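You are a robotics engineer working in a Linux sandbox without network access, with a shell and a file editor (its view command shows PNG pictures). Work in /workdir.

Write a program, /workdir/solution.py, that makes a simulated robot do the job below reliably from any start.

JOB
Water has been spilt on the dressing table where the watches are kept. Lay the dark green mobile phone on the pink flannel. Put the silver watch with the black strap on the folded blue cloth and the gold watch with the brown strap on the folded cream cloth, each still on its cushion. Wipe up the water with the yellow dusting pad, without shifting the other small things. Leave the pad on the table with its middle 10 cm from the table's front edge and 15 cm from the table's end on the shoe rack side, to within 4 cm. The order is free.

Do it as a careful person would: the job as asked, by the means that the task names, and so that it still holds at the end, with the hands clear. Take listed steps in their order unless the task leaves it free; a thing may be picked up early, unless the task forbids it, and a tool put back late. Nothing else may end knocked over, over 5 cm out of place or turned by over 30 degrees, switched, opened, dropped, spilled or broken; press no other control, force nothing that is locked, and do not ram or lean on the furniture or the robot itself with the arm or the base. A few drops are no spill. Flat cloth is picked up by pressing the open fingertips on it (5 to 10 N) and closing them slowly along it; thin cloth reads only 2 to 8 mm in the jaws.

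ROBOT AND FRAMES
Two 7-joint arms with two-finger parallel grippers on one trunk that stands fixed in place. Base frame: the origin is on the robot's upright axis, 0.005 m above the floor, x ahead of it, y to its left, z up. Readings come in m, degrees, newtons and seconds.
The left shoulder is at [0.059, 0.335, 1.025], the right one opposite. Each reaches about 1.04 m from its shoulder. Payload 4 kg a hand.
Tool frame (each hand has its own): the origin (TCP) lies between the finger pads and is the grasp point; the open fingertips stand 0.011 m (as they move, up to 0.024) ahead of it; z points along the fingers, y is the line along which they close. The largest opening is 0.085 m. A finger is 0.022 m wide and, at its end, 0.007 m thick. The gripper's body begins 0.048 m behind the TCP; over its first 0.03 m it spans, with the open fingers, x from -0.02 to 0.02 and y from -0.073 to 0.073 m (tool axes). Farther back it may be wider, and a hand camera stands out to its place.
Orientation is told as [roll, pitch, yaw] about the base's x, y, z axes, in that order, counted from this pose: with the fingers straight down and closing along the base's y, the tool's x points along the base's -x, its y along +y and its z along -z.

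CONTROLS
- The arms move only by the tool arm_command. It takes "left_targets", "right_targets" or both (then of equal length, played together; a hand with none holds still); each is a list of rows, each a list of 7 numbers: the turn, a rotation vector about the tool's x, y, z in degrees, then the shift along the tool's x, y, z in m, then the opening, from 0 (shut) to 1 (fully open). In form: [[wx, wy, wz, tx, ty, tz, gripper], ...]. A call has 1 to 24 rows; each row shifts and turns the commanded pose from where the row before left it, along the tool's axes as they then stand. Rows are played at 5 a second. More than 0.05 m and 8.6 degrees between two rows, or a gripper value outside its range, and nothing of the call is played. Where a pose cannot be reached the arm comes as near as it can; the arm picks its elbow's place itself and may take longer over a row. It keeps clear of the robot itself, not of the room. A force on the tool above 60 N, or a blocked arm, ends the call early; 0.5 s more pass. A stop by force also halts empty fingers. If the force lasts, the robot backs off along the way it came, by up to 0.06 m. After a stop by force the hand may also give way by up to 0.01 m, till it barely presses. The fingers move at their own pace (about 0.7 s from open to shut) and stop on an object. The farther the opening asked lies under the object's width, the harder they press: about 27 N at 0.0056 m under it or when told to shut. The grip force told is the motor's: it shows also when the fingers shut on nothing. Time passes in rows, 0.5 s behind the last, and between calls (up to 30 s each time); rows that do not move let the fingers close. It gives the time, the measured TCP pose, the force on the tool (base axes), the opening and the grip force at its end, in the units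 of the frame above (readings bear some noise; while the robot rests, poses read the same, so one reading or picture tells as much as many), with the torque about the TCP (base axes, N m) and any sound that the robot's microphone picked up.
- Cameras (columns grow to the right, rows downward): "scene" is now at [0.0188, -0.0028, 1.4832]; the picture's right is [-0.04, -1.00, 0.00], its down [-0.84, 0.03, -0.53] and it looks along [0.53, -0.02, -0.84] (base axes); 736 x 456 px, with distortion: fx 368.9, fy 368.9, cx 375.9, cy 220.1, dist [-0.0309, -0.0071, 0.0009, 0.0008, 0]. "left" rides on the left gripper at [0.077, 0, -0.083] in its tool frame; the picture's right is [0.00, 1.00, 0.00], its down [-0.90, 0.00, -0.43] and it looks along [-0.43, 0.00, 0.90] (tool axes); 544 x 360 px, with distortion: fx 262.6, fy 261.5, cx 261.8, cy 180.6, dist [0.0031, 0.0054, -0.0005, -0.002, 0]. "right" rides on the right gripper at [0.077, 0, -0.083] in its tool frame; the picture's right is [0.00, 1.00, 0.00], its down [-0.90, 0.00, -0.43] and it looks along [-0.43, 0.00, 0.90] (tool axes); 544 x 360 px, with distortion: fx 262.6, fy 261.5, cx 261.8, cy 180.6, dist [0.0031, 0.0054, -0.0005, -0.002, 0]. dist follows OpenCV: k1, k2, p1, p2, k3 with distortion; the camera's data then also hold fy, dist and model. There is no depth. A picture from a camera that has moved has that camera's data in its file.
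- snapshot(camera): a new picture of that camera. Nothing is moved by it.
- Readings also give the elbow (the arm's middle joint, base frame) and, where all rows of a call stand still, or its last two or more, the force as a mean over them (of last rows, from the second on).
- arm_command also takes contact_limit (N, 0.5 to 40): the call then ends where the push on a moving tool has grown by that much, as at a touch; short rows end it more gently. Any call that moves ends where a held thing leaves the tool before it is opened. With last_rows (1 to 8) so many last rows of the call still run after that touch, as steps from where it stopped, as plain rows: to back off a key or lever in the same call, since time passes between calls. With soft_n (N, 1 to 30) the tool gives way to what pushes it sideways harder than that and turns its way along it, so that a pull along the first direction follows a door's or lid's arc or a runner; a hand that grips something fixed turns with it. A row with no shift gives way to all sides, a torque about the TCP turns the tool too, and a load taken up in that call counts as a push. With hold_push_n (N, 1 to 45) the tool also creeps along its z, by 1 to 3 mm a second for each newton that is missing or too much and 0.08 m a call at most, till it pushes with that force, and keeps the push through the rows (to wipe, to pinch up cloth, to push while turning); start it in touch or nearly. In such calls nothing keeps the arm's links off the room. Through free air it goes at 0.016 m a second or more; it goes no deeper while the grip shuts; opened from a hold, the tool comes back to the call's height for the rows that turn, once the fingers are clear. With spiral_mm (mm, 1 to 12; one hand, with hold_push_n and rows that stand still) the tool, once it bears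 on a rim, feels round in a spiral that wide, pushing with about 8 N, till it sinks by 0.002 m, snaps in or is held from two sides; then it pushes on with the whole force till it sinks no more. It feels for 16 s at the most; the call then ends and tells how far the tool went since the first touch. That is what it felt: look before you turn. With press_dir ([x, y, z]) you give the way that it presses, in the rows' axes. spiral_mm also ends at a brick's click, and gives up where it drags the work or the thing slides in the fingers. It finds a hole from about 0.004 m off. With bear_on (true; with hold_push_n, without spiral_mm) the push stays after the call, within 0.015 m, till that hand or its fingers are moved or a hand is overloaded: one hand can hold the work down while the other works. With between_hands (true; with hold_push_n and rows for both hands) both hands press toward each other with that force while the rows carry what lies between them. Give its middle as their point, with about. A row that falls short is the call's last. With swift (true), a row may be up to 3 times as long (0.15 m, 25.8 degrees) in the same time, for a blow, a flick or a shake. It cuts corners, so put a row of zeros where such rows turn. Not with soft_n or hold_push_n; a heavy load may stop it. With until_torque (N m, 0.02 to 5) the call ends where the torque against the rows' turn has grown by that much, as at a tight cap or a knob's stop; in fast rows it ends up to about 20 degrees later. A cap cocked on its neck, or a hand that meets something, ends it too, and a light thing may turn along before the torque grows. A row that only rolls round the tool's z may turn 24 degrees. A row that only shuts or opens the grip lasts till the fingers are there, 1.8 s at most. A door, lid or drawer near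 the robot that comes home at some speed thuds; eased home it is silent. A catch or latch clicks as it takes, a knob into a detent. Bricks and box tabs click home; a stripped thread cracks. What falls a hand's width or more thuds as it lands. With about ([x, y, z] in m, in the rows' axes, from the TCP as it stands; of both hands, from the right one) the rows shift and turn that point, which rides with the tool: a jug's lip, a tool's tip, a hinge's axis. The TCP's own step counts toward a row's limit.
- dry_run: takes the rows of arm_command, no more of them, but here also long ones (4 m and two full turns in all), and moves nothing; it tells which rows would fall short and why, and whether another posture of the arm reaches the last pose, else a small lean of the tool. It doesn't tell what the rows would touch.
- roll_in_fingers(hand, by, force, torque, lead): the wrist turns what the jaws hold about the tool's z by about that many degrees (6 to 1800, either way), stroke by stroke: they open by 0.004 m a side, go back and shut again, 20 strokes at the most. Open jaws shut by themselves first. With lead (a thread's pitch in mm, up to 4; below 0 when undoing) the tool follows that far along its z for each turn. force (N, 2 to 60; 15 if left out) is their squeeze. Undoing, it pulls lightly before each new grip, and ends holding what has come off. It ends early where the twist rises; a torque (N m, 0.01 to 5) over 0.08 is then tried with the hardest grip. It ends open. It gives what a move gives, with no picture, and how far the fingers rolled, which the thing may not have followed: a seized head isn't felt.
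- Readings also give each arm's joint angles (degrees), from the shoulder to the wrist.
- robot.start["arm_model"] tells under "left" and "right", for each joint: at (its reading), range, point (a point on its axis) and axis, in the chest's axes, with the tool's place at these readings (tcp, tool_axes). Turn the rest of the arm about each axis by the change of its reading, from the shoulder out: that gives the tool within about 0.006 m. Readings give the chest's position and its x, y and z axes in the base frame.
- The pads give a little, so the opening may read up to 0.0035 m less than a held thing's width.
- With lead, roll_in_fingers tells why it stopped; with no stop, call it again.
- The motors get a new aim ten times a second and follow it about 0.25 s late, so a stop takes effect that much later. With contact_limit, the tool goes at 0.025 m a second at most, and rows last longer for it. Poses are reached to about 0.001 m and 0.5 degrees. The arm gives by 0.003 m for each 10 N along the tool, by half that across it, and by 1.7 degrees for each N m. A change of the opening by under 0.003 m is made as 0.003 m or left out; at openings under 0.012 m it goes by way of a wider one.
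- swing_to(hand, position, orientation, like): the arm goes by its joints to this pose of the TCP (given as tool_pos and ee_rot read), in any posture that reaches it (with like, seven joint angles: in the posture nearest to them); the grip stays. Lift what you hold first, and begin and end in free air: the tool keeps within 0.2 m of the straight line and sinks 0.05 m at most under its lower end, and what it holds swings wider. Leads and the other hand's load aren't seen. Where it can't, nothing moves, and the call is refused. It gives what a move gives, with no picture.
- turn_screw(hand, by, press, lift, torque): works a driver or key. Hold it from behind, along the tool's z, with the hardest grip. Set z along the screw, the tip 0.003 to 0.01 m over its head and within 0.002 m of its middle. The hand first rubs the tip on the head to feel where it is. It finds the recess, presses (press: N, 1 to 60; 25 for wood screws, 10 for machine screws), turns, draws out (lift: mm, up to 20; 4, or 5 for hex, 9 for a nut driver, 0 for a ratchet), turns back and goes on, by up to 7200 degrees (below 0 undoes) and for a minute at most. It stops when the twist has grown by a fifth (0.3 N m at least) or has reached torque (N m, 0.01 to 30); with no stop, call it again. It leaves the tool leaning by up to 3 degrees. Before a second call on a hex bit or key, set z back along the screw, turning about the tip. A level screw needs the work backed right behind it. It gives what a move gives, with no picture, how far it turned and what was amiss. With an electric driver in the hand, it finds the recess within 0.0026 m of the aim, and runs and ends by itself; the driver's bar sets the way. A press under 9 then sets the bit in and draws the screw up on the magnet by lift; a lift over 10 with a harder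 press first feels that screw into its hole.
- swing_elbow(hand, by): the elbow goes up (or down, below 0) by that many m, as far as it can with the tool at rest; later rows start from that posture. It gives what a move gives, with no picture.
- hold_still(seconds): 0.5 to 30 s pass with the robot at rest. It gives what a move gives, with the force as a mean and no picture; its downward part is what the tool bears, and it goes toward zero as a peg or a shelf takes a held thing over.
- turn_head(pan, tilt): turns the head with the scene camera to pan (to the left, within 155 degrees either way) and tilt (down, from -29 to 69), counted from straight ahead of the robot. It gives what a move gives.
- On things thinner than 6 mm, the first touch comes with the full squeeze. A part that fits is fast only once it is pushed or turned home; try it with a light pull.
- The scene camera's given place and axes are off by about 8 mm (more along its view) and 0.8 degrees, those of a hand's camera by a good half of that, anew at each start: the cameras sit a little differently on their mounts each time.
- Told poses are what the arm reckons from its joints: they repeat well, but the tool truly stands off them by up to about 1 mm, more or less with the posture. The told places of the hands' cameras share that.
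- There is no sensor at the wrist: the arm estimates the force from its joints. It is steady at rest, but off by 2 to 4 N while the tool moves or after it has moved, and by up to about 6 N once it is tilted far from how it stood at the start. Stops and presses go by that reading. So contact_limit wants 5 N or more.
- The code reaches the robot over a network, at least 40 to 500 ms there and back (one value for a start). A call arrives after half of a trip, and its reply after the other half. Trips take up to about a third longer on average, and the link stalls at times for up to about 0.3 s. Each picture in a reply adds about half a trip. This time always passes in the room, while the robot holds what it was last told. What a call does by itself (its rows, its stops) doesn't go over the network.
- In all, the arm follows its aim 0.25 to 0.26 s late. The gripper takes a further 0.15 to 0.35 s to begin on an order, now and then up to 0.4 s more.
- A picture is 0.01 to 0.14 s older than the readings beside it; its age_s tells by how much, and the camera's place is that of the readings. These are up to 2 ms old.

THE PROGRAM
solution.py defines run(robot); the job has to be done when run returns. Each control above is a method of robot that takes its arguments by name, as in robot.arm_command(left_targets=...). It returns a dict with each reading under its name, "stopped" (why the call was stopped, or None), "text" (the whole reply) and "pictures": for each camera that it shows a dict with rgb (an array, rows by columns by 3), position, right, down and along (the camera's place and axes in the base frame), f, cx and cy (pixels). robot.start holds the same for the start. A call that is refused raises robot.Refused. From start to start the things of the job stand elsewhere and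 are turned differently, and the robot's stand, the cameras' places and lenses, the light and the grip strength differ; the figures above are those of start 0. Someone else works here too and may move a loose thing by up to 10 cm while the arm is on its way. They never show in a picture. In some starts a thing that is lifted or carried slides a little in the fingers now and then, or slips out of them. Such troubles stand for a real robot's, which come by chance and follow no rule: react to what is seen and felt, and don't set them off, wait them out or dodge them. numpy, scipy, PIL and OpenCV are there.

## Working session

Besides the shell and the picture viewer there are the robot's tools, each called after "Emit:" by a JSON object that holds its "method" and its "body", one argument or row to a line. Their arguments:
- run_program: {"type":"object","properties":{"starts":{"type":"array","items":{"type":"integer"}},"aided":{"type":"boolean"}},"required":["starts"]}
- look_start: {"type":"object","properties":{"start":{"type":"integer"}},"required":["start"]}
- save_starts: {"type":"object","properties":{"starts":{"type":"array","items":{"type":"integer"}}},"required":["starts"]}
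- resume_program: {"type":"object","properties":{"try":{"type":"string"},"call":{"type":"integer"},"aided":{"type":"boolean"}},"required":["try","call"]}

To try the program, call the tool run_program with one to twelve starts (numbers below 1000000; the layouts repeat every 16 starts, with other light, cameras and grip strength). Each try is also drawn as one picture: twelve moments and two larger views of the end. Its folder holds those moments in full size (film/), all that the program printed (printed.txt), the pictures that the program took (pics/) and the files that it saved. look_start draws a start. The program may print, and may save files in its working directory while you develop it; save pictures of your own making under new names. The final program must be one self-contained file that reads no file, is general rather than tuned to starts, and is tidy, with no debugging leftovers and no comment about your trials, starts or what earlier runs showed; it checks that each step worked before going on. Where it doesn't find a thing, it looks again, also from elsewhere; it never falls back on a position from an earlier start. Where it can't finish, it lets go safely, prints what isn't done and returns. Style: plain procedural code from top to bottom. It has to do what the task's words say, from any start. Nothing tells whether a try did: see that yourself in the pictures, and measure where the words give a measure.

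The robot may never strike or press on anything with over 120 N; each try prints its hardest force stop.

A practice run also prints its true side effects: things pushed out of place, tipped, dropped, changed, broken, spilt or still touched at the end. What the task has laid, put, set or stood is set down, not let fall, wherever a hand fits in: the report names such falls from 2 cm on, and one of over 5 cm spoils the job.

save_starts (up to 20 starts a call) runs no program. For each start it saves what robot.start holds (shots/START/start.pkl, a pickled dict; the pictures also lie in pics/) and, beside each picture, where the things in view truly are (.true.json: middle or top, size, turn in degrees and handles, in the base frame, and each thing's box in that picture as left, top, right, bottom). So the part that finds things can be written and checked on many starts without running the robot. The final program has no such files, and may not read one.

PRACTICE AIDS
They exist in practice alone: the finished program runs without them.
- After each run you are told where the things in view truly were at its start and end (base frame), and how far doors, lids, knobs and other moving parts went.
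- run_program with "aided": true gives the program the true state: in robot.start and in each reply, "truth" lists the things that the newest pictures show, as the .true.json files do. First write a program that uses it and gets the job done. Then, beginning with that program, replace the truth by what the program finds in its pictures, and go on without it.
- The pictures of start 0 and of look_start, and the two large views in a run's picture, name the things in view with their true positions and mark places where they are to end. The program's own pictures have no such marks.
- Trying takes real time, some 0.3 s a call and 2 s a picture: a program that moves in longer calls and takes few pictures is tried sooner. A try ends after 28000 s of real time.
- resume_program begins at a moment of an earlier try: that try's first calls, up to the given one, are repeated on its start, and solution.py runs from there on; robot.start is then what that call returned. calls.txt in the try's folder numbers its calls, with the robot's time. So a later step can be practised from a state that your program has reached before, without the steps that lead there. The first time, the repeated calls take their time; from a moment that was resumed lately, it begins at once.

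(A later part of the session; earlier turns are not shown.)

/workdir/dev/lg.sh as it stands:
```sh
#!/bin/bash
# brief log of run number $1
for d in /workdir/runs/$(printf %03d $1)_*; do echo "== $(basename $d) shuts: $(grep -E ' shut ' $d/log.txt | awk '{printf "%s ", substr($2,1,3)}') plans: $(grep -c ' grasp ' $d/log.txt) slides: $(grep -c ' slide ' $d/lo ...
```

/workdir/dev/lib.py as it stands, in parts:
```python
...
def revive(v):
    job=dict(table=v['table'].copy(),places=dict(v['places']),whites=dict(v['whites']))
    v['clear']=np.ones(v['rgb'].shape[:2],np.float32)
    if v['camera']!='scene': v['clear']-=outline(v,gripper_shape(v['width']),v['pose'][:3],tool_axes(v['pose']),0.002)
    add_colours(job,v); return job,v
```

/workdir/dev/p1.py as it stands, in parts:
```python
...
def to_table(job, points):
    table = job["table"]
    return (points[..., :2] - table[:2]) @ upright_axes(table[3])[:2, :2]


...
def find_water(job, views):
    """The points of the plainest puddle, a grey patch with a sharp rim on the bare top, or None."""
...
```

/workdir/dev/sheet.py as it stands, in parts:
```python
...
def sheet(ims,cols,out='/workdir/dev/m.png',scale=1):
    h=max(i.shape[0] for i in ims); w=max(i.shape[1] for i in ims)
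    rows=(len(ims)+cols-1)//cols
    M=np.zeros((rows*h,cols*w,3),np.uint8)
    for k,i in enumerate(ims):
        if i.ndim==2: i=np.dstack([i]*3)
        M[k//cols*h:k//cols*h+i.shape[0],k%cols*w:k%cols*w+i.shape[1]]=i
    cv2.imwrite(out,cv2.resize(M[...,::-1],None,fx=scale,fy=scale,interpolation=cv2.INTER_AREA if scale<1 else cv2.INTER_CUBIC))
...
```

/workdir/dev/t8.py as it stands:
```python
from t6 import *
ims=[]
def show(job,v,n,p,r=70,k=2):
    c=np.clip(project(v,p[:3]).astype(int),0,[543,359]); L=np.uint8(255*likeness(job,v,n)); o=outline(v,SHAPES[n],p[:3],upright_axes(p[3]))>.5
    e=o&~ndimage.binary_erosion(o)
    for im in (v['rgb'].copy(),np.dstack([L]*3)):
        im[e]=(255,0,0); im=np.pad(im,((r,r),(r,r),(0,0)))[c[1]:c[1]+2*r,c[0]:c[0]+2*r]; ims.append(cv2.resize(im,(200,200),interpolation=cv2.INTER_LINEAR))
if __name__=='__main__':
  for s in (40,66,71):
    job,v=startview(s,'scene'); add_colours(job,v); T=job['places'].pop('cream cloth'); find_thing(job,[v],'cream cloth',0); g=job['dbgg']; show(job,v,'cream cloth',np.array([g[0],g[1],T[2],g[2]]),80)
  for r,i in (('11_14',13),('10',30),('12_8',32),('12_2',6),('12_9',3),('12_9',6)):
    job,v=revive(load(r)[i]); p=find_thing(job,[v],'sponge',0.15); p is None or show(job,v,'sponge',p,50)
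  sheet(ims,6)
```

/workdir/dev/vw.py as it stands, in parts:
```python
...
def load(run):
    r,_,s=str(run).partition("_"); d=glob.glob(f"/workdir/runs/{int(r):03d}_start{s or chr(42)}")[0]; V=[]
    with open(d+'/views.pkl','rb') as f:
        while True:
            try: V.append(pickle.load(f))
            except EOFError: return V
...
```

Emit:
{"method": "run_program", "body": {
  "starts": [96,101,102,105,106,107,108,109,110],
  "aided": true
}}

```text
start 96: the program ran to its end; ended at 328 s after 142 calls; force stops 0; side effects: none; picture: runs/016_start96/film.png
truly, at the start (base frame, m): mobile phone middle [0.671, -0.189, 0.769], turned -8.0 degrees; make-up flannel middle [0.838, -0.349, 0.768], its own corners [[0.751, -0.432, 0.768], [0.917, -0.437, 0.768], [0.924, -0.269, 0.768], [0.756, -0.265, 0.768]], 100% lying open; automatic watch on its cushion middle [0.793, 0.033, 0.784], turned 172.0 degrees; polishing cloth middle [0.546, 0.313, 0.771], turned 3.0 degrees; automatic watch on its cushion middle [0.681, 0.176, 0.784], turned 124.0 degrees; polishing cloth middle [0.535, 0.502, 0.771], turned 3.0 degrees; dusting pad middle [0.568, -0.217, 0.78]; dressing table top [0.714, 0.603, 0.765], turned 3.0 degrees; make-up sponge middle [0.559, -0.09, 0.783]; musical jewel box crank middle [0.756, -0.192, 0.801], turned to 0.0 degrees (shut 0.0, open 360.0); watch winder power switch middle [0.774, 0.16, 0.813], slid to 0.0 (shut 0.0, open 0.028); musical jewel box lid middle [0.833, -0.121, 0.856], turned to -0.0 degrees (shut 0.0, open 100.0); ultrasonic cleaner lid middle [0.769, 0.426, 0.859], turned to -0.0 degrees (shut 0.0, open 100.0); watch winder cup middle [0.842, 0.15, 0.846], turned to -0.0 degrees (shut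 0.0, open 360.0); ultrasonic cleaner middle [0.747, 0.425, 0.81], turned -87.0 degrees; musical jewel box middle [0.842, -0.121, 0.81], turned -87.0 degrees
truly, at the end (base frame, m): mobile phone middle [0.846, -0.35, 0.774], turned -95.0 degrees; make-up flannel middle [0.838, -0.349, 0.768], its own corners [[0.751, -0.432, 0.768], [0.917, -0.437, 0.768], [0.924, -0.269, 0.768], [0.756, -0.265, 0.768]], 100% lying open; automatic watch on its cushion middle [0.547, 0.311, 0.796], turned -149.0 degrees; polishing cloth middle [0.546, 0.313, 0.771], turned 3.0 degrees; automatic watch on its cushion middle [0.535, 0.502, 0.796], turned 125.0 degrees; polishing cloth middle [0.535, 0.502, 0.771], turned 3.0 degrees; dusting pad middle [0.588, -0.349, 0.78]; dressing table top [0.714, 0.603, 0.765], turned 3.0 degrees; ultrasonic cleaner start button middle [0.681, 0.361, 0.857], slid to -0.0 (shut 0.0, open 0.004); stand of gel nail tips middle [0.565, 0.669, 0.775], turned -87.0 degrees; ultrasonic cleaner lid middle [0.769, 0.426, 0.859], turned to -0.0 degrees (shut 0.0, open 100.0); ultrasonic cleaner middle [0.747, 0.425, 0.81], turned -87.0 degrees; nail lamp start button middle [0.765, 0.676, 0.869], slid to -0.0 (shut 0.0, open 0.004)
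truly, parts that move: musical jewel box crank turns from 0 (shut) to 360 (open) degrees: 0 at the start, 0 to 0 on the way, 0 at the end; watch winder power switch slides from 0 (shut) to 28 (open) mm: 0 at the start, 0 to 0 on the way, 0 at the end; musical jewel box lid turns from 0 (shut) to 100 (open) degrees: -0 at the start, -0 to -0 on the way, -0 at the end; ultrasonic cleaner lid turns from 0 (shut) to 100 (open) degrees: -0 at the start, -0 to -0 on the way, -0 at the end; watch winder cup turns from 0 (shut) to 360 (open) degrees: -0 at the start, -0 to -0 on the way, -0 at the end; nail lamp start button slides from 0 (shut) to 4 (open) mm: -0 at the start, -0 to -0 on the way, -0 at the end; ultrasonic cleaner start button slides from 0 (shut) to 4 (open) mm: -0 at the start, -0 to -0 on the way, -0 at the end; right dressing chest jewellery drawer slides from 0 (shut) to 360 (open) mm: 0 at the start, 0 to 0 on the way, 0 at the end

start 101: the program ran to its end; ended at 322 s after 140 calls; force stops 0; side effects: none; picture: runs/016_start101/film.png
truly, at the start (base frame, m): mobile phone middle [0.676, -0.208, 0.765], turned -145.0 degrees; make-up flannel middle [0.84, -0.374, 0.763], its own corners [[0.754, -0.46, 0.763], [0.921, -0.461, 0.763], [0.924, -0.294, 0.763], [0.757, -0.292, 0.763]], 100% lying open; automatic watch on its cushion middle [0.572, 0.149, 0.78], turned 92.0 degrees; polishing cloth middle [0.536, 0.282, 0.766], turned 4.0 degrees; automatic watch on its cushion middle [0.687, 0.227, 0.78], turned -55.0 degrees; polishing cloth middle [0.522, 0.471, 0.766], turned 4.0 degrees; dusting pad middle [0.567, -0.248, 0.775]; dressing table top [0.699, 0.575, 0.76], turned 4.0 degrees; make-up sponge middle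 [0.557, -0.121, 0.779]; ultrasonic cleaner start button middle [0.67, 0.332, 0.852], slid to -0.0 (shut 0.0, open 0.004); watch winder power switch middle [0.767, 0.133, 0.808], slid to 0.0 (shut 0.0, open 0.028); musical jewel box crank middle [0.755, -0.219, 0.796], turned to 0.0 degrees (shut 0.0, open 360.0); ultrasonic cleaner lid middle [0.757, 0.399, 0.854], turned to -0.0 degrees (shut 0.0, open 100.0); ultrasonic cleaner middle [0.735, 0.397, 0.805], turned -86.0 degrees; watch winder cup middle [0.835, 0.124, 0.841], turned to -0.0 degrees (shut 0.0, open 360.0); musical jewel box lid middle [0.831, -0.147, 0.851], turned to -0.0 degrees (shut 0.0, open 100.0)
truly, at the end (base frame, m): mobile phone middle [0.841, -0.376, 0.77], turned -90.0 degrees; make-up flannel middle [0.84, -0.374, 0.763], its own corners [[0.754, -0.46, 0.763], [0.921, -0.461, 0.763], [0.924, -0.294, 0.763], [0.757, -0.292, 0.763]], 100% lying open; automatic watch on its cushion middle [0.537, 0.282, 0.792], turned 120.0 degrees; polishing cloth middle [0.536, 0.282, 0.766], turned 4.0 degrees; automatic watch on its cushion middle [0.519, 0.473, 0.792], turned -105.0 degrees; polishing cloth middle [0.522, 0.471, 0.766], turned 4.0 degrees; dusting pad middle [0.592, -0.383, 0.775]; dressing table top [0.699, 0.575, 0.76], turned 4.0 degrees; ultrasonic cleaner start button middle [0.67, 0.332, 0.852], slid to -0.0 (shut 0.0, open 0.004); stand of gel nail tips middle [0.549, 0.639, 0.77], turned -86.0 degrees; ultrasonic cleaner lid middle [0.757, 0.399, 0.854], turned to -0.0 degrees (shut 0.0, open 100.0); ultrasonic cleaner middle [0.735, 0.397, 0.805], turned -86.0 degrees; nail lamp start button middle [0.749, 0.649, 0.864], slid to -0.0 (shut 0.0, open 0.004); stand of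 gel nail tips middle [0.539, 0.763, 0.77], turned -86.0 degrees
truly, parts that move: ultrasonic cleaner start button slides from 0 (shut) to 4 (open) mm: -0 at the start, -0 to -0 on the way, -0 at the end; watch winder power switch slides from 0 (shut) to 28 (open) mm: 0 at the start, 0 to 0 on the way, 0 at the end; musical jewel box crank turns from 0 (shut) to 360 (open) degrees: 0 at the start, 0 to 0 on the way, 0 at the end; ultrasonic cleaner lid turns from 0 (shut) to 100 (open) degrees: -0 at the start, -0 to -0 on the way, -0 at the end; watch winder cup turns from 0 (shut) to 360 (open) degrees: -0 at the start, -0 to -0 on the way, -0 at the end; musical jewel box lid turns from 0 (shut) to 100 (open) degrees: -0 at the start, -0 to -0 on the way, -0 at the end; nail lamp start button slides from 0 (shut) to 4 (open) mm: -0 at the start, -0 to -0 on the way, -0 at the end; right dressing chest jewellery drawer slides from 0 (shut) to 360 (open) mm: 0 at the start, 0 to 0 on the way, 0 at the end

start 102: the program ran to its end; ended at 486 s after 188 calls; force stops 0; side effects: none; picture: runs/016_start102/film.png
truly, at the start (base frame, m): mobile phone middle [0.727, -0.064, 0.765], turned 21.0 degrees; make-up flannel middle [0.878, -0.405, 0.764], its own corners [[0.791, -0.489, 0.764], [0.958, -0.492, 0.764], [0.963, -0.325, 0.764], [0.796, -0.322, 0.764]], 100% lying open; automatic watch on its cushion middle [0.637, 0.126, 0.78], turned 127.0 degrees; polishing cloth middle [0.549, 0.261, 0.767], turned 0.0 degrees; automatic watch on its cushion middle [0.522, 0.063, 0.78], turned -123.0 degrees; polishing cloth middle [0.549, 0.447, 0.767], turned -83.0 degrees; dusting pad middle [0.606, -0.275, 0.776]; dressing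 table top [0.747, 0.546, 0.761], turned 4.0 degrees; ultrasonic cleaner start button middle [0.715, 0.303, 0.853], slid to -0.0 (shut 0.0, open 0.004); make-up sponge middle [0.597, -0.149, 0.779]; ultrasonic cleaner lid middle [0.803, 0.369, 0.855], turned to -0.0 degrees (shut 0.0, open 100.0); ultrasonic cleaner middle [0.78, 0.368, 0.806], turned -86.0 degrees; watch winder power switch middle [0.81, 0.103, 0.809], slid to 0.0 (shut 0.0, open 0.028); musical jewel box crank middle [0.794, -0.248, 0.797], turned to 0.0 degrees (shut 0.0, open 360.0); musical jewel box lid middle [0.871, -0.177, 0.852], turned to -0.0 degrees (shut 0.0, open 100.0); watch winder cup middle [0.878, 0.094, 0.841], turned to -0.0 degrees (shut 0.0, open 360.0)
truly, at the end (base frame, m): mobile phone middle [0.872, -0.406, 0.77], turned 85.0 degrees; make-up flannel middle [0.878, -0.405, 0.764], its own corners [[0.791, -0.489, 0.764], [0.957, -0.492, 0.764], [0.963, -0.325, 0.764], [0.796, -0.322, 0.764]], 100% lying open; automatic watch on its cushion middle [0.55, 0.259, 0.792], turned 130.0 degrees; polishing cloth middle [0.549, 0.261, 0.767], turned 0.0 degrees; automatic watch on its cushion middle [0.551, 0.445, 0.792], turned -120.0 degrees; polishing cloth middle [0.549, 0.447, 0.767], turned -83.0 degrees; dusting pad middle [0.626, -0.408, 0.776]; dressing table top [0.747, 0.546, 0.761], turned 4.0 degrees; stand of gel nail tips middle [0.597, 0.611, 0.771], turned -86.0 degrees; ultrasonic cleaner start button middle [0.715, 0.303, 0.853], slid to -0.0 (shut 0.0, open 0.004); stand of gel nail tips middle [0.589, 0.736, 0.771], turned -86.0 degrees; nail lamp start button middle [0.797, 0.62, 0.865], slid to -0.0 (shut 0.0, open 0.004); ultrasonic cleaner lid middle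 [0.803, 0.369, 0.855], turned to -0.0 degrees (shut 0.0, open 100.0); ultrasonic cleaner middle [0.78, 0.368, 0.806], turned -86.0 degrees
truly, parts that move: ultrasonic cleaner start button slides from 0 (shut) to 4 (open) mm: -0 at the start, -0 to -0 on the way, -0 at the end; ultrasonic cleaner lid turns from 0 (shut) to 100 (open) degrees: -0 at the start, -0 to -0 on the way, -0 at the end; watch winder power switch slides from 0 (shut) to 28 (open) mm: 0 at the start, 0 to 0 on the way, 0 at the end; musical jewel box crank turns from 0 (shut) to 360 (open) degrees: 0 at the start, 0 to 0 on the way, 0 at the end; musical jewel box lid turns from 0 (shut) to 100 (open) degrees: -0 at the start, -0 to -0 on the way, -0 at the end; watch winder cup turns from 0 (shut) to 360 (open) degrees: -0 at the start, -0 to -0 on the way, -0 at the end; nail lamp start button slides from 0 (shut) to 4 (open) mm: -0 at the start, -0 to -0 on the way, -0 at the end; right dressing chest jewellery drawer slides from 0 (shut) to 360 (open) mm: 0 at the start, 0 to 0 on the way, 0 at the end

start 105: the program ran to its end; ended at 394 s after 142 calls; force stops 0; side effects: none; picture: runs/016_start105/film.png
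truly, at the start (base frame, m): mobile phone middle [0.736, -0.049, 0.76], turned 4.0 degrees; make-up flannel middle [0.87, -0.388, 0.759], its own corners [[0.783, -0.472, 0.759], [0.949, -0.476, 0.759], [0.955, -0.309, 0.759], [0.788, -0.305, 0.759]], 100% lying open; automatic watch on its cushion middle [0.837, -0.011, 0.775], turned -63.0 degrees; polishing cloth middle [0.553, 0.231, 0.762], turned -91.0 degrees; automatic watch on its cushion middle [0.59, 0.109, 0.775], turned 95.0 degrees; polishing cloth middle [0.523, 0.418, 0.762], turned -176.0 degrees; dusting pad middle [0.599, -0.258, 0.771]; dressing table top [0.743, 0.563, 0.756], turned 4.0 degrees; make-up sponge middle [0.59, -0.131, 0.774]; musical jewel box crank middle [0.787, -0.231, 0.792], turned to 0.0 degrees (shut 0.0, open 360.0); musical jewel box lid middle [0.864, -0.161, 0.847], turned to -0.0 degrees (shut 0.0, open 100.0); ultrasonic cleaner start button middle [0.71, 0.32, 0.848], slid to -0.0 (shut 0.0, open 0.004); musical jewel box middle [0.873, -0.16, 0.801], turned -86.0 degrees; right dressing chest jewellery drawer middle [0.741, -0.299, 0.605], slid to 0.0 (shut 0.0, open 0.36); watch winder power switch middle [0.804, 0.12, 0.804], slid to 0.0 (shut 0.0, open 0.028)
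truly, at the end (base frame, m): mobile phone middle [0.87, -0.388, 0.765], turned 90.0 degrees; make-up flannel middle [0.87, -0.388, 0.758], its own corners [[0.783, -0.472, 0.759], [0.949, -0.476, 0.759], [0.955, -0.309, 0.759], [0.788, -0.305, 0.759]], 100% lying open; automatic watch on its cushion middle [0.552, 0.234, 0.787], turned -129.0 degrees; polishing cloth middle [0.553, 0.232, 0.762], turned -91.0 degrees; automatic watch on its cushion middle [0.525, 0.418, 0.787], turned 135.0 degrees; polishing cloth middle [0.523, 0.418, 0.762], turned -176.0 degrees; dusting pad middle [0.621, -0.392, 0.771]; dressing table top [0.743, 0.563, 0.756], turned 4.0 degrees; stand of gel nail tips middle [0.593, 0.629, 0.766], turned -86.0 degrees; ultrasonic cleaner start button middle [0.71, 0.32, 0.848], slid to -0.0 (shut 0.0, open 0.004); ultrasonic cleaner lid middle [0.798, 0.386, 0.85], turned to -0.0 degrees (shut 0.0, open 100.0); nail lamp start button middle [0.793, 0.636, 0.86], slid to -0.0 (shut 0.0, open 0.004); ultrasonic cleaner middle [0.775, 0.385, 0.801], turned -86.0 degrees; stand of gel nail tips middle [0.585, 0.753, 0.766], turned -86.0 degrees
truly, parts that move: musical jewel box crank turns from 0 (shut) to 360 (open) degrees: 0 at the start, 0 to 0 on the way, 0 at the end; musical jewel box lid turns from 0 (shut) to 100 (open) degrees: -0 at the start, -0 to -0 on the way, -0 at the end; ultrasonic cleaner start button slides from 0 (shut) to 4 (open) mm: -0 at the start, -0 to -0 on the way, -0 at the end; right dressing chest jewellery drawer slides from 0 (shut) to 360 (open) mm: 0 at the start, 0 to 0 on the way, 0 at the end; watch winder power switch slides from 0 (shut) to 28 (open) mm: 0 at the start, 0 to 0 on the way, 0 at the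 end; ultrasonic cleaner lid turns from 0 (shut) to 100 (open) degrees: -0 at the start, -0 to -0 on the way, -0 at the end; nail lamp start button slides from 0 (shut) to 4 (open) mm: -0 at the start, -0 to -0 on the way, -0 at the end; watch winder cup turns from 0 (shut) to 360 (open) degrees: -0 at the start, -0 to -0 on the way, -0 at the end

start 106: the program ran to its end; ended at 319 s after 140 calls; force stops 0; side effects: none; picture: runs/016_start106/film.png
truly, at the start (base frame, m): mobile phone middle [0.692, -0.081, 0.759], turned 4.0 degrees; make-up flannel middle [0.848, -0.343, 0.757], its own corners [[0.761, -0.427, 0.757], [0.928, -0.43, 0.757], [0.932, -0.262, 0.757], [0.765, -0.26, 0.757]], 100% lying open; automatic watch on its cushion middle [0.714, 0.127, 0.774], turned -158.0 degrees; polishing cloth middle [0.549, 0.315, 0.76], turned 4.0 degrees; automatic watch on its cushion middle [0.535, 0.109, 0.774], turned 93.0 degrees; polishing cloth middle [0.535, 0.505, 0.76], turned 4.0 degrees; dusting pad middle [0.576, -0.214, 0.77]; dressing table top [0.714, 0.608, 0.755], turned 4.0 degrees; make-up sponge middle [0.566, -0.087, 0.773]; musical jewel box crank middle [0.764, -0.186, 0.79], turned to 0.0 degrees (shut 0.0, open 360.0); watch winder power switch middle [0.778, 0.165, 0.802], slid to 0.0 (shut 0.0, open 0.028); musical jewel box lid middle [0.84, -0.115, 0.845], turned to -0.0 degrees (shut 0.0, open 100.0)
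truly, at the end (base frame, m): mobile phone middle [0.849, -0.341, 0.764], turned 90.0 degrees; make-up flannel middle [0.848, -0.343, 0.757], its own corners [[0.761, -0.427, 0.757], [0.928, -0.43, 0.757], [0.932, -0.262, 0.757], [0.765, -0.26, 0.757]], 100% lying open; automatic watch on its cushion middle [0.548, 0.317, 0.786], turned -161.0 degrees; polishing cloth middle [0.549, 0.315, 0.76], turned 4.0 degrees; automatic watch on its cushion middle [0.534, 0.505, 0.786], turned 90.0 degrees; polishing cloth middle [0.535, 0.505, 0.76], turned 4.0 degrees; dusting pad middle [0.598, -0.35, 0.77]; dressing table top [0.714, 0.608, 0.755], turned 4.0 degrees; ultrasonic cleaner start button middle [0.683, 0.365, 0.847], slid to -0.0 (shut 0.0, open 0.004); stand of gel nail tips middle [0.564, 0.672, 0.764], turned -86.0 degrees; ultrasonic cleaner lid middle [0.77, 0.431, 0.848], turned to -0.0 degrees (shut 0.0, open 100.0); ultrasonic cleaner middle [0.748, 0.43, 0.8], turned -86.0 degrees; nail lamp start button middle [0.764, 0.681, 0.859], slid to -0.0 (shut 0.0, open 0.004)
truly, parts that move: musical jewel box crank turns from 0 (shut) to 360 (open) degrees: 0 at the start, 0 to 0 on the way, 0 at the end; watch winder power switch slides from 0 (shut) to 28 (open) mm: 0 at the start, 0 to 0 on the way, 0 at the end; musical jewel box lid turns from 0 (shut) to 100 (open) degrees: -0 at the start, -0 to -0 on the way, -0 at the end; ultrasonic cleaner lid turns from 0 (shut) to 100 (open) degrees: -0 at the start, -0 to -0 on the way, -0 at the end; nail lamp start button slides from 0 (shut) to 4 (open) mm: -0 at the start, -0 to -0 on the way, -0 at the end; ultrasonic cleaner start button slides from 0 (shut) to 4 (open) mm: -0 at the start, -0 to -0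 on the way, -0 at the end; watch winder cup turns from 0 (shut) to 360 (open) degrees: -0 at the start, -0 to -0 on the way, -0 at the end; right dressing chest jewellery drawer slides from 0 (shut) to 360 (open) mm: 0 at the start, 0 to 0 on the way, 0 at the end

start 107: the program ran to its end; ended at 413 s after 179 calls; force stops 0; side effects: none; picture: runs/016_start107/film.png
truly, at the start (base frame, m): mobile phone middle [0.687, -0.152, 0.773], turned 169.0 degrees; make-up flannel middle [0.806, -0.493, 0.771], its own corners [[0.709, -0.567, 0.771], [0.875, -0.589, 0.771], [0.899, -0.423, 0.771], [0.733, -0.402, 0.771]], 100% lying open; automatic watch on its cushion middle [0.644, 0.035, 0.788], turned -76.0 degrees; polishing cloth middle [0.585, 0.195, 0.774], turned -3.0 degrees; automatic watch on its cushion middle [0.534, 0.016, 0.788], turned -10.0 degrees; polishing cloth middle [0.594, 0.385, 0.774], turned -3.0 degrees; dusting pad middle [0.55, -0.334, 0.783]; dressing table top [0.783, 0.466, 0.768], turned -3.0 degrees; ultrasonic cleaner start button middle [0.724, 0.229, 0.86], slid to -0.0 (shut 0.0, open 0.004); make-up sponge middle [0.555, -0.207, 0.787]; ultrasonic cleaner lid middle [0.819, 0.285, 0.862], turned to -0.0 degrees (shut 0.0, open 100.0); ultrasonic cleaner middle [0.796, 0.286, 0.813], turned -93.0 degrees; watch winder power switch middle [0.795, 0.019, 0.816], slid to 0.0 (shut 0.0, open 0.028); musical jewel box crank middle [0.74, -0.328, 0.804], turned to 0.0 degrees (shut 0.0, open 360.0); watch winder cup middle [0.862, 0.002, 0.849], turned to -0.0 degrees (shut 0.0, open 360.0); musical jewel box lid middle [0.825, -0.266, 0.859], turned to -0.0 degrees (shut 0.0, open 100.0)
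truly, at the end (base frame, m): mobile phone middle [0.806, -0.495, 0.778], turned 80.0 degrees; make-up flannel middle [0.806, -0.493, 0.771], its own corners [[0.709, -0.567, 0.771], [0.875, -0.589, 0.771], [0.899, -0.423, 0.771], [0.733, -0.402, 0.771]], 100% lying open; automatic watch on its cushion middle [0.584, 0.194, 0.8], turned -75.0 degrees; polishing cloth middle [0.585, 0.195, 0.774], turned -3.0 degrees; automatic watch on its cushion middle [0.597, 0.384, 0.8], turned -30.0 degrees; polishing cloth middle [0.594, 0.385, 0.774], turned -3.0 degrees; dusting pad middle [0.556, -0.469, 0.783]; dressing table top [0.783, 0.466, 0.768], turned -3.0 degrees; stand of gel nail tips middle [0.642, 0.548, 0.778], turned -93.0 degrees; stand of gel nail tips middle [0.648, 0.673, 0.778], turned -93.0 degrees; make-up sponge middle [0.555, -0.207, 0.787]; blusher compact lid middle [0.581, 0.761, 0.788], turned to -0.0 degrees (shut 0.0, open 100.0); musical jewel box crank middle [0.74, -0.328, 0.804], turned to 0.0 degrees (shut 0.0, open 360.0); ultrasonic cleaner start button middle [0.724, 0.229, 0.86], slid to -0.0 (shut 0.0, open 0.004); blusher compact middle [0.582, 0.761, 0.776], turned -100.0 degrees; nail lamp start button middle [0.841, 0.534, 0.872], slid to -0.0 (shut 0.0, open 0.004)
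truly, parts that move: ultrasonic cleaner start button slides from 0 (shut) to 4 (open) mm: -0 at the start, -0 to -0 on the way, -0 at the end; ultrasonic cleaner lid turns from 0 (shut) to 100 (open) degrees: -0 at the start, -0 to -0 on the way, -0 at the end; watch winder power switch slides from 0 (shut) to 28 (open) mm: 0 at the start, 0 to 0 on the way, 0 at the end; musical jewel box crank turns from 0 (shut) to 360 (open) degrees: 0 at the start, 0 to 0 on the way, 0 at the end; watch winder cup turns from 0 (shut) to 360 (open) degrees: -0 at the start, -0 to -0 on the way, -0 at the end; musical jewel box lid turns from 0 (shut) to 100 (open) degrees: -0 at the start, -0 to -0 on the way, -0 at the end; blusher compact lid turns from 0 (shut) to 100 (open) degrees: -0 at the start, -0 to -0 on the way, -0 at the end; nail lamp start button slides from 0 (shut) to 4 (open) mm: -0 at the start, -0 to -0 on the way, -0 at the end

start 108: the program ran to its end; ended at 366 s after 141 calls; force stops 0; side effects: none; picture: runs/016_start108/film.png
truly, at the start (base frame, m): mobile phone middle [0.703, -0.245, 0.767], turned -1.0 degrees; make-up flannel middle [0.833, -0.439, 0.765], its own corners [[0.74, -0.517, 0.765], [0.906, -0.532, 0.765], [0.924, -0.366, 0.765], [0.757, -0.35, 0.765]], 100% lying open; automatic watch on its cushion middle [0.69, 0.178, 0.782], turned -177.0 degrees; polishing cloth middle [0.571, 0.215, 0.768], turned -91.0 degrees; automatic watch on its cushion middle [0.584, 0.08, 0.782], turned -94.0 degrees; polishing cloth middle [0.588, 0.43, 0.768], turned 0.0 degrees; dusting pad middle [0.572, -0.289, 0.777]; dressing table top [0.774, 0.519, 0.762], turned 0.0 degrees; make-up sponge middle [0.572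, -0.163, 0.78]; musical jewel box crank middle [0.761, -0.277, 0.798], turned to 0.0 degrees (shut 0.0, open 360.0); ultrasonic cleaner start button middle [0.724, 0.279, 0.854], slid to -0.0 (shut 0.0, open 0.004); musical jewel box lid middle [0.844, -0.212, 0.853], turned to -0.0 degrees (shut 0.0, open 100.0); musical jewel box middle [0.853, -0.212, 0.807], turned -90.0 degrees; right dressing chest jewellery drawer middle [0.711, -0.341, 0.611], slid to 0.0 (shut 0.0, open 0.36)
truly, at the end (base frame, m): mobile phone middle [0.838, -0.444, 0.772], turned -95.0 degrees; make-up flannel middle [0.833, -0.439, 0.765], its own corners [[0.74, -0.517, 0.765], [0.906, -0.532, 0.765], [0.924, -0.366, 0.765], [0.757, -0.35, 0.765]], 100% lying open; automatic watch on its cushion middle [0.574, 0.211, 0.794], turned -174.0 degrees; polishing cloth middle [0.571, 0.215, 0.768], turned -91.0 degrees; automatic watch on its cushion middle [0.59, 0.432, 0.794], turned -95.0 degrees; polishing cloth middle [0.588, 0.43, 0.768], turned 0.0 degrees; dusting pad middle [0.582, -0.433, 0.777]; dressing table top [0.774, 0.519, 0.762], turned 0.0 degrees; stand of gel nail tips middle [0.629, 0.595, 0.772], turned -90.0 degrees; ultrasonic cleaner start button middle [0.724, 0.279, 0.854], slid to -0.0 (shut 0.0, open 0.004); stand of gel nail tips middle [0.63, 0.72, 0.772], turned -90.0 degrees; nail lamp start button middle [0.829, 0.588, 0.866], slid to -0.0 (shut 0.0, open 0.004)
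truly, parts that move: musical jewel box crank turns from 0 (shut) to 360 (open) degrees: 0 at the start, 0 to 0 on the way, 0 at the end; ultrasonic cleaner start button slides from 0 (shut) to 4 (open) mm: -0 at the start, -0 to -0 on the way, -0 at the end; musical jewel box lid turns from 0 (shut) to 100 (open) degrees: -0 at the start, -0 to -0 on the way, -0 at the end; right dressing chest jewellery drawer slides from 0 (shut) to 360 (open) mm: 0 at the start, 0 to 0 on the way, 0 at the end; nail lamp start button slides from 0 (shut) to 4 (open) mm: -0 at the start, -0 to -0 on the way, -0 at the end; ultrasonic cleaner lid turns from 0 (shut) to 100 (open) degrees: -0 at the start, -0 to -0 on the way, -0 at the end; watch winder power switch slides from 0 (shut) to 28 (open) mm: 0 at the start, 0 to 0 on the way, 0 at the end; watch winder cup turns from 0 (shut) to 360 (open) degrees: -0 at the start, -0 to -0 on the way, -0 at the end

start 109: the program ran to its end; ended at 298 s after 130 calls; force stops 0; side effects: none; picture: runs/016_start109/film.png
truly, at the start (base frame, m): mobile phone middle [0.708, -0.186, 0.773], turned -10.0 degrees; make-up flannel middle [0.811, -0.46, 0.772], its own corners [[0.711, -0.529, 0.772], [0.875, -0.559, 0.772], [0.908, -0.395, 0.772], [0.743, -0.365, 0.772]], 100% lying open; automatic watch on its cushion middle [0.718, 0.123, 0.788], turned -28.0 degrees; polishing cloth middle [0.594, 0.21, 0.775], turned 87.0 degrees; automatic watch on its cushion middle [0.546, 0.075, 0.788], turned -132.0 degrees; polishing cloth middle [0.611, 0.431, 0.775], turned 74.0 degrees; dusting pad middle [0.564, -0.288, 0.784]; dressing table top [0.838, 0.499, 0.769], turned -6.0 degrees; make-up sponge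 middle [0.576, -0.161, 0.787]; musical jewel box crank middle [0.754, -0.292, 0.805], turned to 0.0 degrees (shut 0.0, open 360.0); musical jewel box lid middle [0.842, -0.235, 0.86], turned to -0.0 degrees (shut 0.0, open 100.0); musical jewel box middle [0.851, -0.236, 0.814], turned -96.0 degrees; ultrasonic cleaner start button middle [0.767, 0.265, 0.861], slid to -0.0 (shut 0.0, open 0.004); right dressing chest jewellery drawer middle [0.698, -0.351, 0.618], slid to 0.0 (shut 0.0, open 0.36)
truly, at the end (base frame, m): mobile phone middle [0.815, -0.465, 0.778], turned 80.0 degrees; make-up flannel middle [0.811, -0.46, 0.772], its own corners [[0.711, -0.529, 0.772], [0.875, -0.559, 0.772], [0.908, -0.395, 0.772], [0.743, -0.365, 0.772]], 100% lying open; automatic watch on its cushion middle [0.59, 0.208, 0.8], turned -26.0 degrees; polishing cloth middle [0.595, 0.21, 0.775], turned 87.0 degrees; automatic watch on its cushion middle [0.61, 0.43, 0.8], turned -129.0 degrees; polishing cloth middle [0.611, 0.431, 0.775], turned 74.0 degrees; dusting pad middle [0.561, -0.427, 0.784]; dressing table top [0.838, 0.499, 0.769], turned -6.0 degrees; stand of gel nail tips middle [0.701, 0.588, 0.779], turned -96.0 degrees; ultrasonic cleaner start button middle [0.767, 0.265, 0.861], slid to -0.0 (shut 0.0, open 0.004)
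truly, parts that move: musical jewel box crank turns from 0 (shut) to 360 (open) degrees: 0 at the start, 0 to 0 on the way, 0 at the end; musical jewel box lid turns from 0 (shut) to 100 (open) degrees: -0 at the start, -0 to -0 on the way, -0 at the end; ultrasonic cleaner start button slides from 0 (shut) to 4 (open) mm: -0 at the start, -0 to -0 on the way, -0 at the end; right dressing chest jewellery drawer slides from 0 (shut) to 360 (open) mm: 0 at the start, 0 to 0 on the way, 0 at the end; ultrasonic cleaner lid turns from 0 (shut) to 100 (open) degrees: -0 at the start, -0 to -0 on the way, -0 at the end; watch winder power switch slides from 0 (shut) to 28 (open) mm: 0 at the start, 0 to 0 on the way, 0 at the end; watch winder cup turns from 0 (shut) to 360 (open) degrees: -0 at the start, -0 to -0 on the way, -0 at the end; nail lamp start button slides from 0 (shut) to 4 (open) mm: -0 at the start, -0 to -0 on the way, -0 at the end

start 110: the program ran to its end; ended at 362 s after 133 calls; force stops 0; side effects: none; picture: runs/016_start110/film.png
truly, at the start (base frame, m): mobile phone middle [0.709, -0.216, 0.763], turned 85.0 degrees; make-up flannel middle [0.846, -0.48, 0.762], its own corners [[0.75, -0.554, 0.762], [0.915, -0.575, 0.762], [0.939, -0.41, 0.762], [0.773, -0.389, 0.762]], 100% lying open; automatic watch on its cushion middle [0.542, 0.014, 0.778], turned -123.0 degrees; polishing cloth middle [0.622, 0.207, 0.765], turned -2.0 degrees; automatic watch on its cushion middle [0.904, 0.13, 0.778], turned -147.0 degrees; polishing cloth middle [0.63, 0.397, 0.765], turned -2.0 degrees; dusting pad middle [0.59, -0.322, 0.774]; dressing table top [0.819, 0.479, 0.759], turned -2.0 degrees; ultrasonic cleaner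 start button middle [0.761, 0.242, 0.851], slid to -0.0 (shut 0.0, open 0.004); make-up sponge middle [0.594, -0.195, 0.777]; watch winder power switch middle [0.833, 0.032, 0.807], slid to 0.0 (shut 0.0, open 0.028); ultrasonic cleaner lid middle [0.855, 0.298, 0.853], turned to -0.0 degrees (shut 0.0, open 100.0); ultrasonic cleaner middle [0.833, 0.299, 0.804], turned -92.0 degrees; musical jewel box crank middle [0.78, -0.315, 0.795], turned to 0.0 degrees (shut 0.0, open 360.0); watch winder cup middle [0.9, 0.016, 0.839], turned to -0.0 degrees (shut 0.0, open 360.0); watch winder middle [0.894, 0.016, 0.821], turned -92.0 degrees
truly, at the end (base frame, m): mobile phone middle [0.847, -0.478, 0.768], turned 81.0 degrees; make-up flannel middle [0.846, -0.48, 0.762], its own corners [[0.75, -0.554, 0.762], [0.915, -0.575, 0.762], [0.939, -0.41, 0.762], [0.773, -0.389, 0.762]], 100% lying open; automatic watch on its cushion middle [0.622, 0.21, 0.79], turned -125.0 degrees; polishing cloth middle [0.615, 0.21, 0.765], turned -5.0 degrees; automatic watch on its cushion middle [0.628, 0.394, 0.79], turned -58.0 degrees; polishing cloth middle [0.63, 0.397, 0.765], turned -2.0 degrees; dusting pad middle [0.595, -0.458, 0.774]; dressing table top [0.819, 0.479, 0.759], turned -2.0 degrees; stand of gel nail tips middle [0.677, 0.56, 0.769], turned -92.0 degrees; stand of gel nail tips middle [0.682, 0.685, 0.769], turned -92.0 degrees; make-up sponge middle [0.594, -0.195, 0.777]
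truly, parts that move: ultrasonic cleaner start button slides from 0 (shut) to 4 (open) mm: -0 at the start, -0 to -0 on the way, -0 at the end; watch winder power switch slides from 0 (shut) to 28 (open) mm: 0 at the start, 0 to 0 on the way, 0 at the end; ultrasonic cleaner lid turns from 0 (shut) to 100 (open) degrees: -0 at the start, -0 to -0 on the way, -0 at the end; musical jewel box crank turns from 0 (shut) to 360 (open) degrees: 0 at the start, 0 to 0 on the way, 0 at the end; watch winder cup turns from 0 (shut) to 360 (open) degrees: -0 at the start, -0 to -0 on the way, -0 at the end; nail lamp start button slides from 0 (shut) to 4 (open) mm: -0 at the start, -0 to -0 on the way, -0 at the end; musical jewel box lid turns from 0 (shut) to 100 (open) degrees: -0 at the start, -0 to -0 on the way, -0 at the end; blusher compact lid turns from 0 (shut) to 100 (open) degrees: -0 at the start, -0 to -0 on the way, -0 at the end
```

```bash
cd /workdir/dev && ./lg.sh 16 130 5 | grep -v 'UNDONE \[\]'; f(){ grep -v -E '^[0-9]+ v[0-9]+$' ../runs/016_start$1/log.txt | sed 's/  */ /g'; }; f 110 | grep -E 'route|watch (down|shut)' | head -6 | cut -c1-150; echo; f 102 | sed -n '/pad down/,$p' | grep -v 'v[0-9]* [^p]' | cut -c1-130 | head -32
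```

```text
== 016_start101 shuts: gol sil pad pho  plans: 5 slides: 0
== 016_start102 shuts: gol sil pad pho pho pad  plans: 8 slides: 1
243 STOP 5 (right hand): the held thing left the tool; the commanded [ 0.699 -0.07 0.79 -0.1 0.5 21.7 ] [-1.4, 0.2, -0.5]
277 STOP 4 (right hand): the held thing left the tool; the commanded [ 0.776 -0.348 0.806 0.3 20.6 -31.4 ] [0.4, 0.5, 2.4]
361 UNDONE ['water']
== 016_start105 shuts: gol sil pad pho  plans: 4 slides: 1
309 SHORT [0.005 0.003 0.016 0.5 1. 0.1 ]
== 016_start106 shuts: gol sil pad pho  plans: 5 slides: 0
== 016_start107 shuts: gol sil pad pho pad  plans: 7 slides: 0
301 UNDONE ['water']
== 016_start108 shuts: gol sil pad pho  plans: 4 slides: 1
283 SHORT [0.001 0.001 0.011 0.3 0.7 0.1 ]
== 016_start109 shuts: gol sil pad pho  plans: 4 slides: 0
== 016_start110 shuts: gol sil pad pho  plans: 4 slides: 0
== 016_start96 shuts: gol sil pad pho  plans: 5 slides: 1
255 STOP 3 (right hand): the held thing left the tool; the commanded [ 0.642 -0.215 0.822 -0.1 0. -10.1 ] [0.0, 1.8, -1.3]
100 gold watch shut 0.0592 30.1 [-0.4, 0.0, 5.6]
100 route [[385, 748, 12], [243, 749, 24], [101, 824, 44], [87, 869, 44], [100, 1007, 30]]
116 gold watch down 0.0114 0.0535 [-0.1, 0.5, -0.9]
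152 silver watch shut 0.046 30.5 [1.8, 0.5, 1.5]
152 route [[28, 617, 9], [42, 620, 24], [100, 817, 30]]
160 silver watch down -0.0023 0.046 [0.8, -0.7, 3.6]

204 pad down 0.0034 0.0416 [-2.2, -0.3, 3.6]
213 v21 pad[-1 1]/4
218 v22 phon[ 0 -1]/0
218 slide right [ 0. 0. 20.592] [-0.041 0. 0. 2.81 ] [ 0.687 -0.065 0.76 23.402]
227 v23 phon[-1 -1]/0
232 v24 phon[ 0 -2]/0
241 pressed [ 0.003 0.002 0. 0. 0.7 -0.092] [-1.0, -0.3, 14.3]
243 STOP 5 (right hand): the held thing left the tool; the commanded [ 0.699 -0.07 0.79 -0.1 0.5 21.7 ] [-1.4, 0.2, -0.5]
243 slid [-1.4, 0.2, -0.5]
247 v25 phon[-1 -1]/0
247 phone grasp [ 0. 21. -68.] (0, array([ 0., 0., 21., 0., -0.]), 36) 0.6 [ 0.877 -0.405 0.766 85. ]
256 v26 phon[ 0 -2]/0
261 v27 phon[ 0 -2]/0
268 phone shut 0.068 35.5 [-1.6, -0.7, -0.3]
268 route [[205, 487, 8], [199, 451, 24], [169, 253, 24], [351, 137, 24]]
277 STOP 4 (right hand): the held thing left the tool; the commanded [ 0.776 -0.348 0.806 0.3 20.6 -31.4 ] [0.4, 0.5, 2.4]
277 phone down 0.0249 0.052 [0.4, 0.5, 2.4]
283 v28 phon[ 2 -1]/0
283 phone grasp [ 0. 22. -40.] (0, array([ 0., 0., 22., 16., -2.]), 5) 10.2 [ 0.877 -0.405 0.766 85. ]
286 v29 phon[ 2 -1]/0
286 phone grasp [ 0. 23. -40.] (0, array([ 0., 0., 23., 17., -2.]), 5) 10.4 [ 0.877 -0.405 0.766 85. ]
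294 v30 phon[ 3 -1]/0
299 v31 phon[ 2 -1]/0
305 phone shut 0.068 35.5 [-0.4, 1.2, 1.6]
305 route [[250, 218, 9], [239, 196, 24], [351, 137, 24]]
313 phone down -0.0017 0.068 [0.2, -0.1, 1.3]
319 v33 phon[ 1 -1]/0
361 UNDONE ['water']
371 v41 pad[-1 1]/4
371 puddle [0.1 0.512] 704
371 pad grasp [ 0. 0. -85.] (0, array([ 1., 0., 0., 0., -0.]), 97) 0.4 [ 0.625 -0.408 0.76 4.279]
380 v42 pad[ 0 -1]/4
```

```bash
cd /workdir/dev && f(){ grep -v -E '^[0-9]+ v[0-9]+$' ../runs/016_start$1/log.txt | sed 's/  */ /g'; }; for s in 102 107; do f $s | grep -E 'puddle|pad (shut|down|grasp)|stroke|UNDONE' | cut -c1-110; echo; done; f 110 | sed -n '/gold watch shut/,/silver watch grasp/p' | cut -c1-120; f 107 | grep -A3 -m1 'pad shut' | cut -c1-150
```

```text
171 puddle [0.1 0.512] 704
171 pad grasp [ 0. 0. -86.] (0, array([ 1., 0., 0., 0., -0.]), 70) 0.4 [ 0.625 -0.408 0.76 4.279]
176 pad grasp [ 0. 0. -86.] (0, array([ 1., 0., 0., 0., -0.]), 70) 0.4 [ 0.625 -0.408 0.76 4.279]
198 pad shut 0.0416 7.5 [-0.9, 1.3, 4.1]
204 pad down 0.0034 0.0416 [-2.2, -0.3, 3.6]
361 UNDONE ['water']
371 puddle [0.1 0.512] 704
371 pad grasp [ 0. 0. -85.] (0, array([ 1., 0., 0., 0., -0.]), 97) 0.4 [ 0.625 -0.408 0.76 4.279]
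392 pad shut 0.0416 7.5 [-3.3, -0.7, 4.9]
410 stroke [0.149 0.514] -0.0 [-4.4, -1.1, 5.2] 0.0416
413 stroke [0.055 0.512] 0.001 [0.2, -1.0, 4.4] 0.0416
417 stroke [0.147 0.515] -0.0008 [-3.3, 0.4, 5.3] 0.0416
428 pad down 0.0032 0.0416 [-0.8, 1.5, 5.5]
485 UNDONE []

186 puddle [0.1 0.516] 708
186 pad grasp [ 0. 0. 86.] (2, array([-1., 0., 0., 0., -0.]), 73) 0.4 [ 0.552 -0.47 0.767 -4.098]
190 pad grasp [ 0. 0. 86.] (2, array([-1., 0., 0., 0., -0.]), 73) 0.4 [ 0.552 -0.47 0.767 -4.098]
208 pad shut 0.0421 7.7 [0.7, 0.9, 6.4]
213 pad down 0.006 0.0417 [0.6, 0.5, 3.6]
301 UNDONE ['water']
310 puddle [0.098 0.511] 1000
310 pad grasp [ 0. 0. 84.] (2, array([-1., 0., 0., 0., 0.]), 100) 0.4 [ 0.552 -0.47 0.767 -4.406]
327 pad shut 0.0421 7.5 [0.0, 0.4, 6.0]
343 stroke [0.15 0.511] 0.0014 [-4.6, -1.7, 5.8] 0.0421
347 stroke [0.048 0.511] 0.001 [4.8, 1.6, 5.8] 0.0421
350 stroke [0.145 0.511] 0.0004 [-4.0, -1.0, 7.0] 0.0421
360 pad down 0.0062 0.0417 [-0.6, 1.6, 4.5]
413 UNDONE []

100 gold watch shut 0.0592 30.1 [-0.4, 0.0, 5.6]
100 route [[385, 748, 12], [243, 749, 24], [101, 824, 44], [87, 869, 44], [100, 1007, 30]]
112 v10 crea[1 3]/0
114 touch [ 0.623 0.389 0.811 -19. -23.9 -50.2 ] [-0.5, -0.1, 2.4]
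116 touch [ 0.623 0.389 0.811 -19.3 -24.2 -50.1 ] [-0.1, 0.5, -0.9]
116 gold watch down 0.0114 0.0535 [-0.1, 0.5, -0.9]
125 v11 blue[8 0]/2 crea[1 3]/0 gold[1 1]/0
131 v12 spon[1 3]/-2 blue[8 0]/2 silv[1 0]/-1
131 silver watch grasp [ -0. 0. -34.] (0, array([ 0., -0., 0., -0., 0.]), 55) 0.1 [ 0.623 0.21 0.771 54.59 ]
208 pad shut 0.0421 7.7 [0.7, 0.9, 6.4]
208 route [[92, 284, 11], [104, 246, 24], [100, 150, 18]]
213 touch [ 0.552 -0.47 0.802 -0.2 0.5 84.8 ] [0.6, 0.5, 3.6]
213 pad down 0.006 0.0417 [0.6, 0.5, 3.6]
```

```bash
cd /workdir/dev && f(){ grep -v -E '^[0-9]+ v[0-9]+$' ../runs/016_start$1/log.txt | sed 's/  */ /g'; }; for s in 102 107; do f $s | sed -n '/ puddle /,/pad shut/p' | head -12 | cut -c1-80; done; cat > t10.py <<'E'
from t8 import *
for r in ('16_102','16_107'):
  V=load(r); J=[revive(dict(v,table=V[7]['table'],places=V[7]['places'])) for v in V[1:7]]; job=J[0][0]; P=find_water(job,[v for _,v in J]); L=to_table(job,P); print(L.min(0),L.max(0))
  for i in (17,20):
    job,v=revive(V[i]); print({k[:4]:(to_table(job,p)*1000).round().tolist()+[round(p[3]-job['table'][3])] for k,p in job['places'].items() if k in('phone','sponge','pad')})
V=load('16_110'); sheet([V[i]['rgb'] for i in (9,10,11)],3,scale=.8)
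E
python3 t10.py
```

```text
171 puddle [0.1 0.512] 704
171 pad grasp [ 0. 0. -86.] (0, array([ 1., 0., 0., 0., -0.]), 70) 0.4 [ 0.625 -
176 v18 spon[-1 1]/3 phon[-1 -1]/-2
176 v18 pad[-1 0]/3
176 pad grasp [ 0. 0. -86.] (0, array([ 1., 0., 0., 0., -0.]), 70) 0.4 [ 0.625 -
185 v19 spon[0 1]/3
185 v19 pad[ 0 -2]/3
190 v20 pad[ 0 -1]/3
198 pad shut 0.0416 7.5 [-0.9, 1.3, 4.1]
371 puddle [0.1 0.512] 704
371 pad grasp [ 0. 0. -85.] (0, array([ 1., 0., 0., 0., -0.]), 97) 0.4 [ 0.625 -
380 v42 pad[ 0 -1]/4
186 puddle [0.1 0.516] 708
186 pad grasp [ 0. 0. 86.] (2, array([-1., 0., 0., 0., -0.]), 73) 0.4 [ 0.552 -0
190 v22 spon[-2 -1]/-2
190 v22 pad[-2 0]/-3
190 pad grasp [ 0. 0. 86.] (2, array([-1., 0., 0., 0., -0.]), 73) 0.4 [ 0.552 -0
198 v23 pad[-1 -2]/-2
202 v24 pad[-1 -1]/-2
208 pad shut 0.0421 7.7 [0.7, 0.9, 6.4]
310 puddle [0.098 0.511] 1000
310 pad grasp [ 0. 0. 84.] (2, array([-1., 0., 0., 0., 0.]), 100) 0.4 [ 0.552 -0
317 v39 pad[-1 -2]/-5
321 v40 pad[ 0 -2]/-5
[0.077 0.494] [0.127 0.533]
{'spon': [91.0, 410.0, 0], 'pad': [89.0, 286.0, 0], 'phon': [224.0, 487.0, 18]}
{'spon': [90.0, 412.0, 0], 'pad': [90.0, 283.0, 0], 'phon': [224.0, 486.0, 15]}
[0.077 0.497] [0.127 0.536]
{'spon': [91.0, 414.0, 0], 'pad': [90.0, 285.0, -1], 'phon': [219.0, 475.0, -7]}
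{'spon': [91.0, 414.0, 0], 'pad': [90.0, 285.0, -1], 'phon': [219.0, 475.0, -7]}
```

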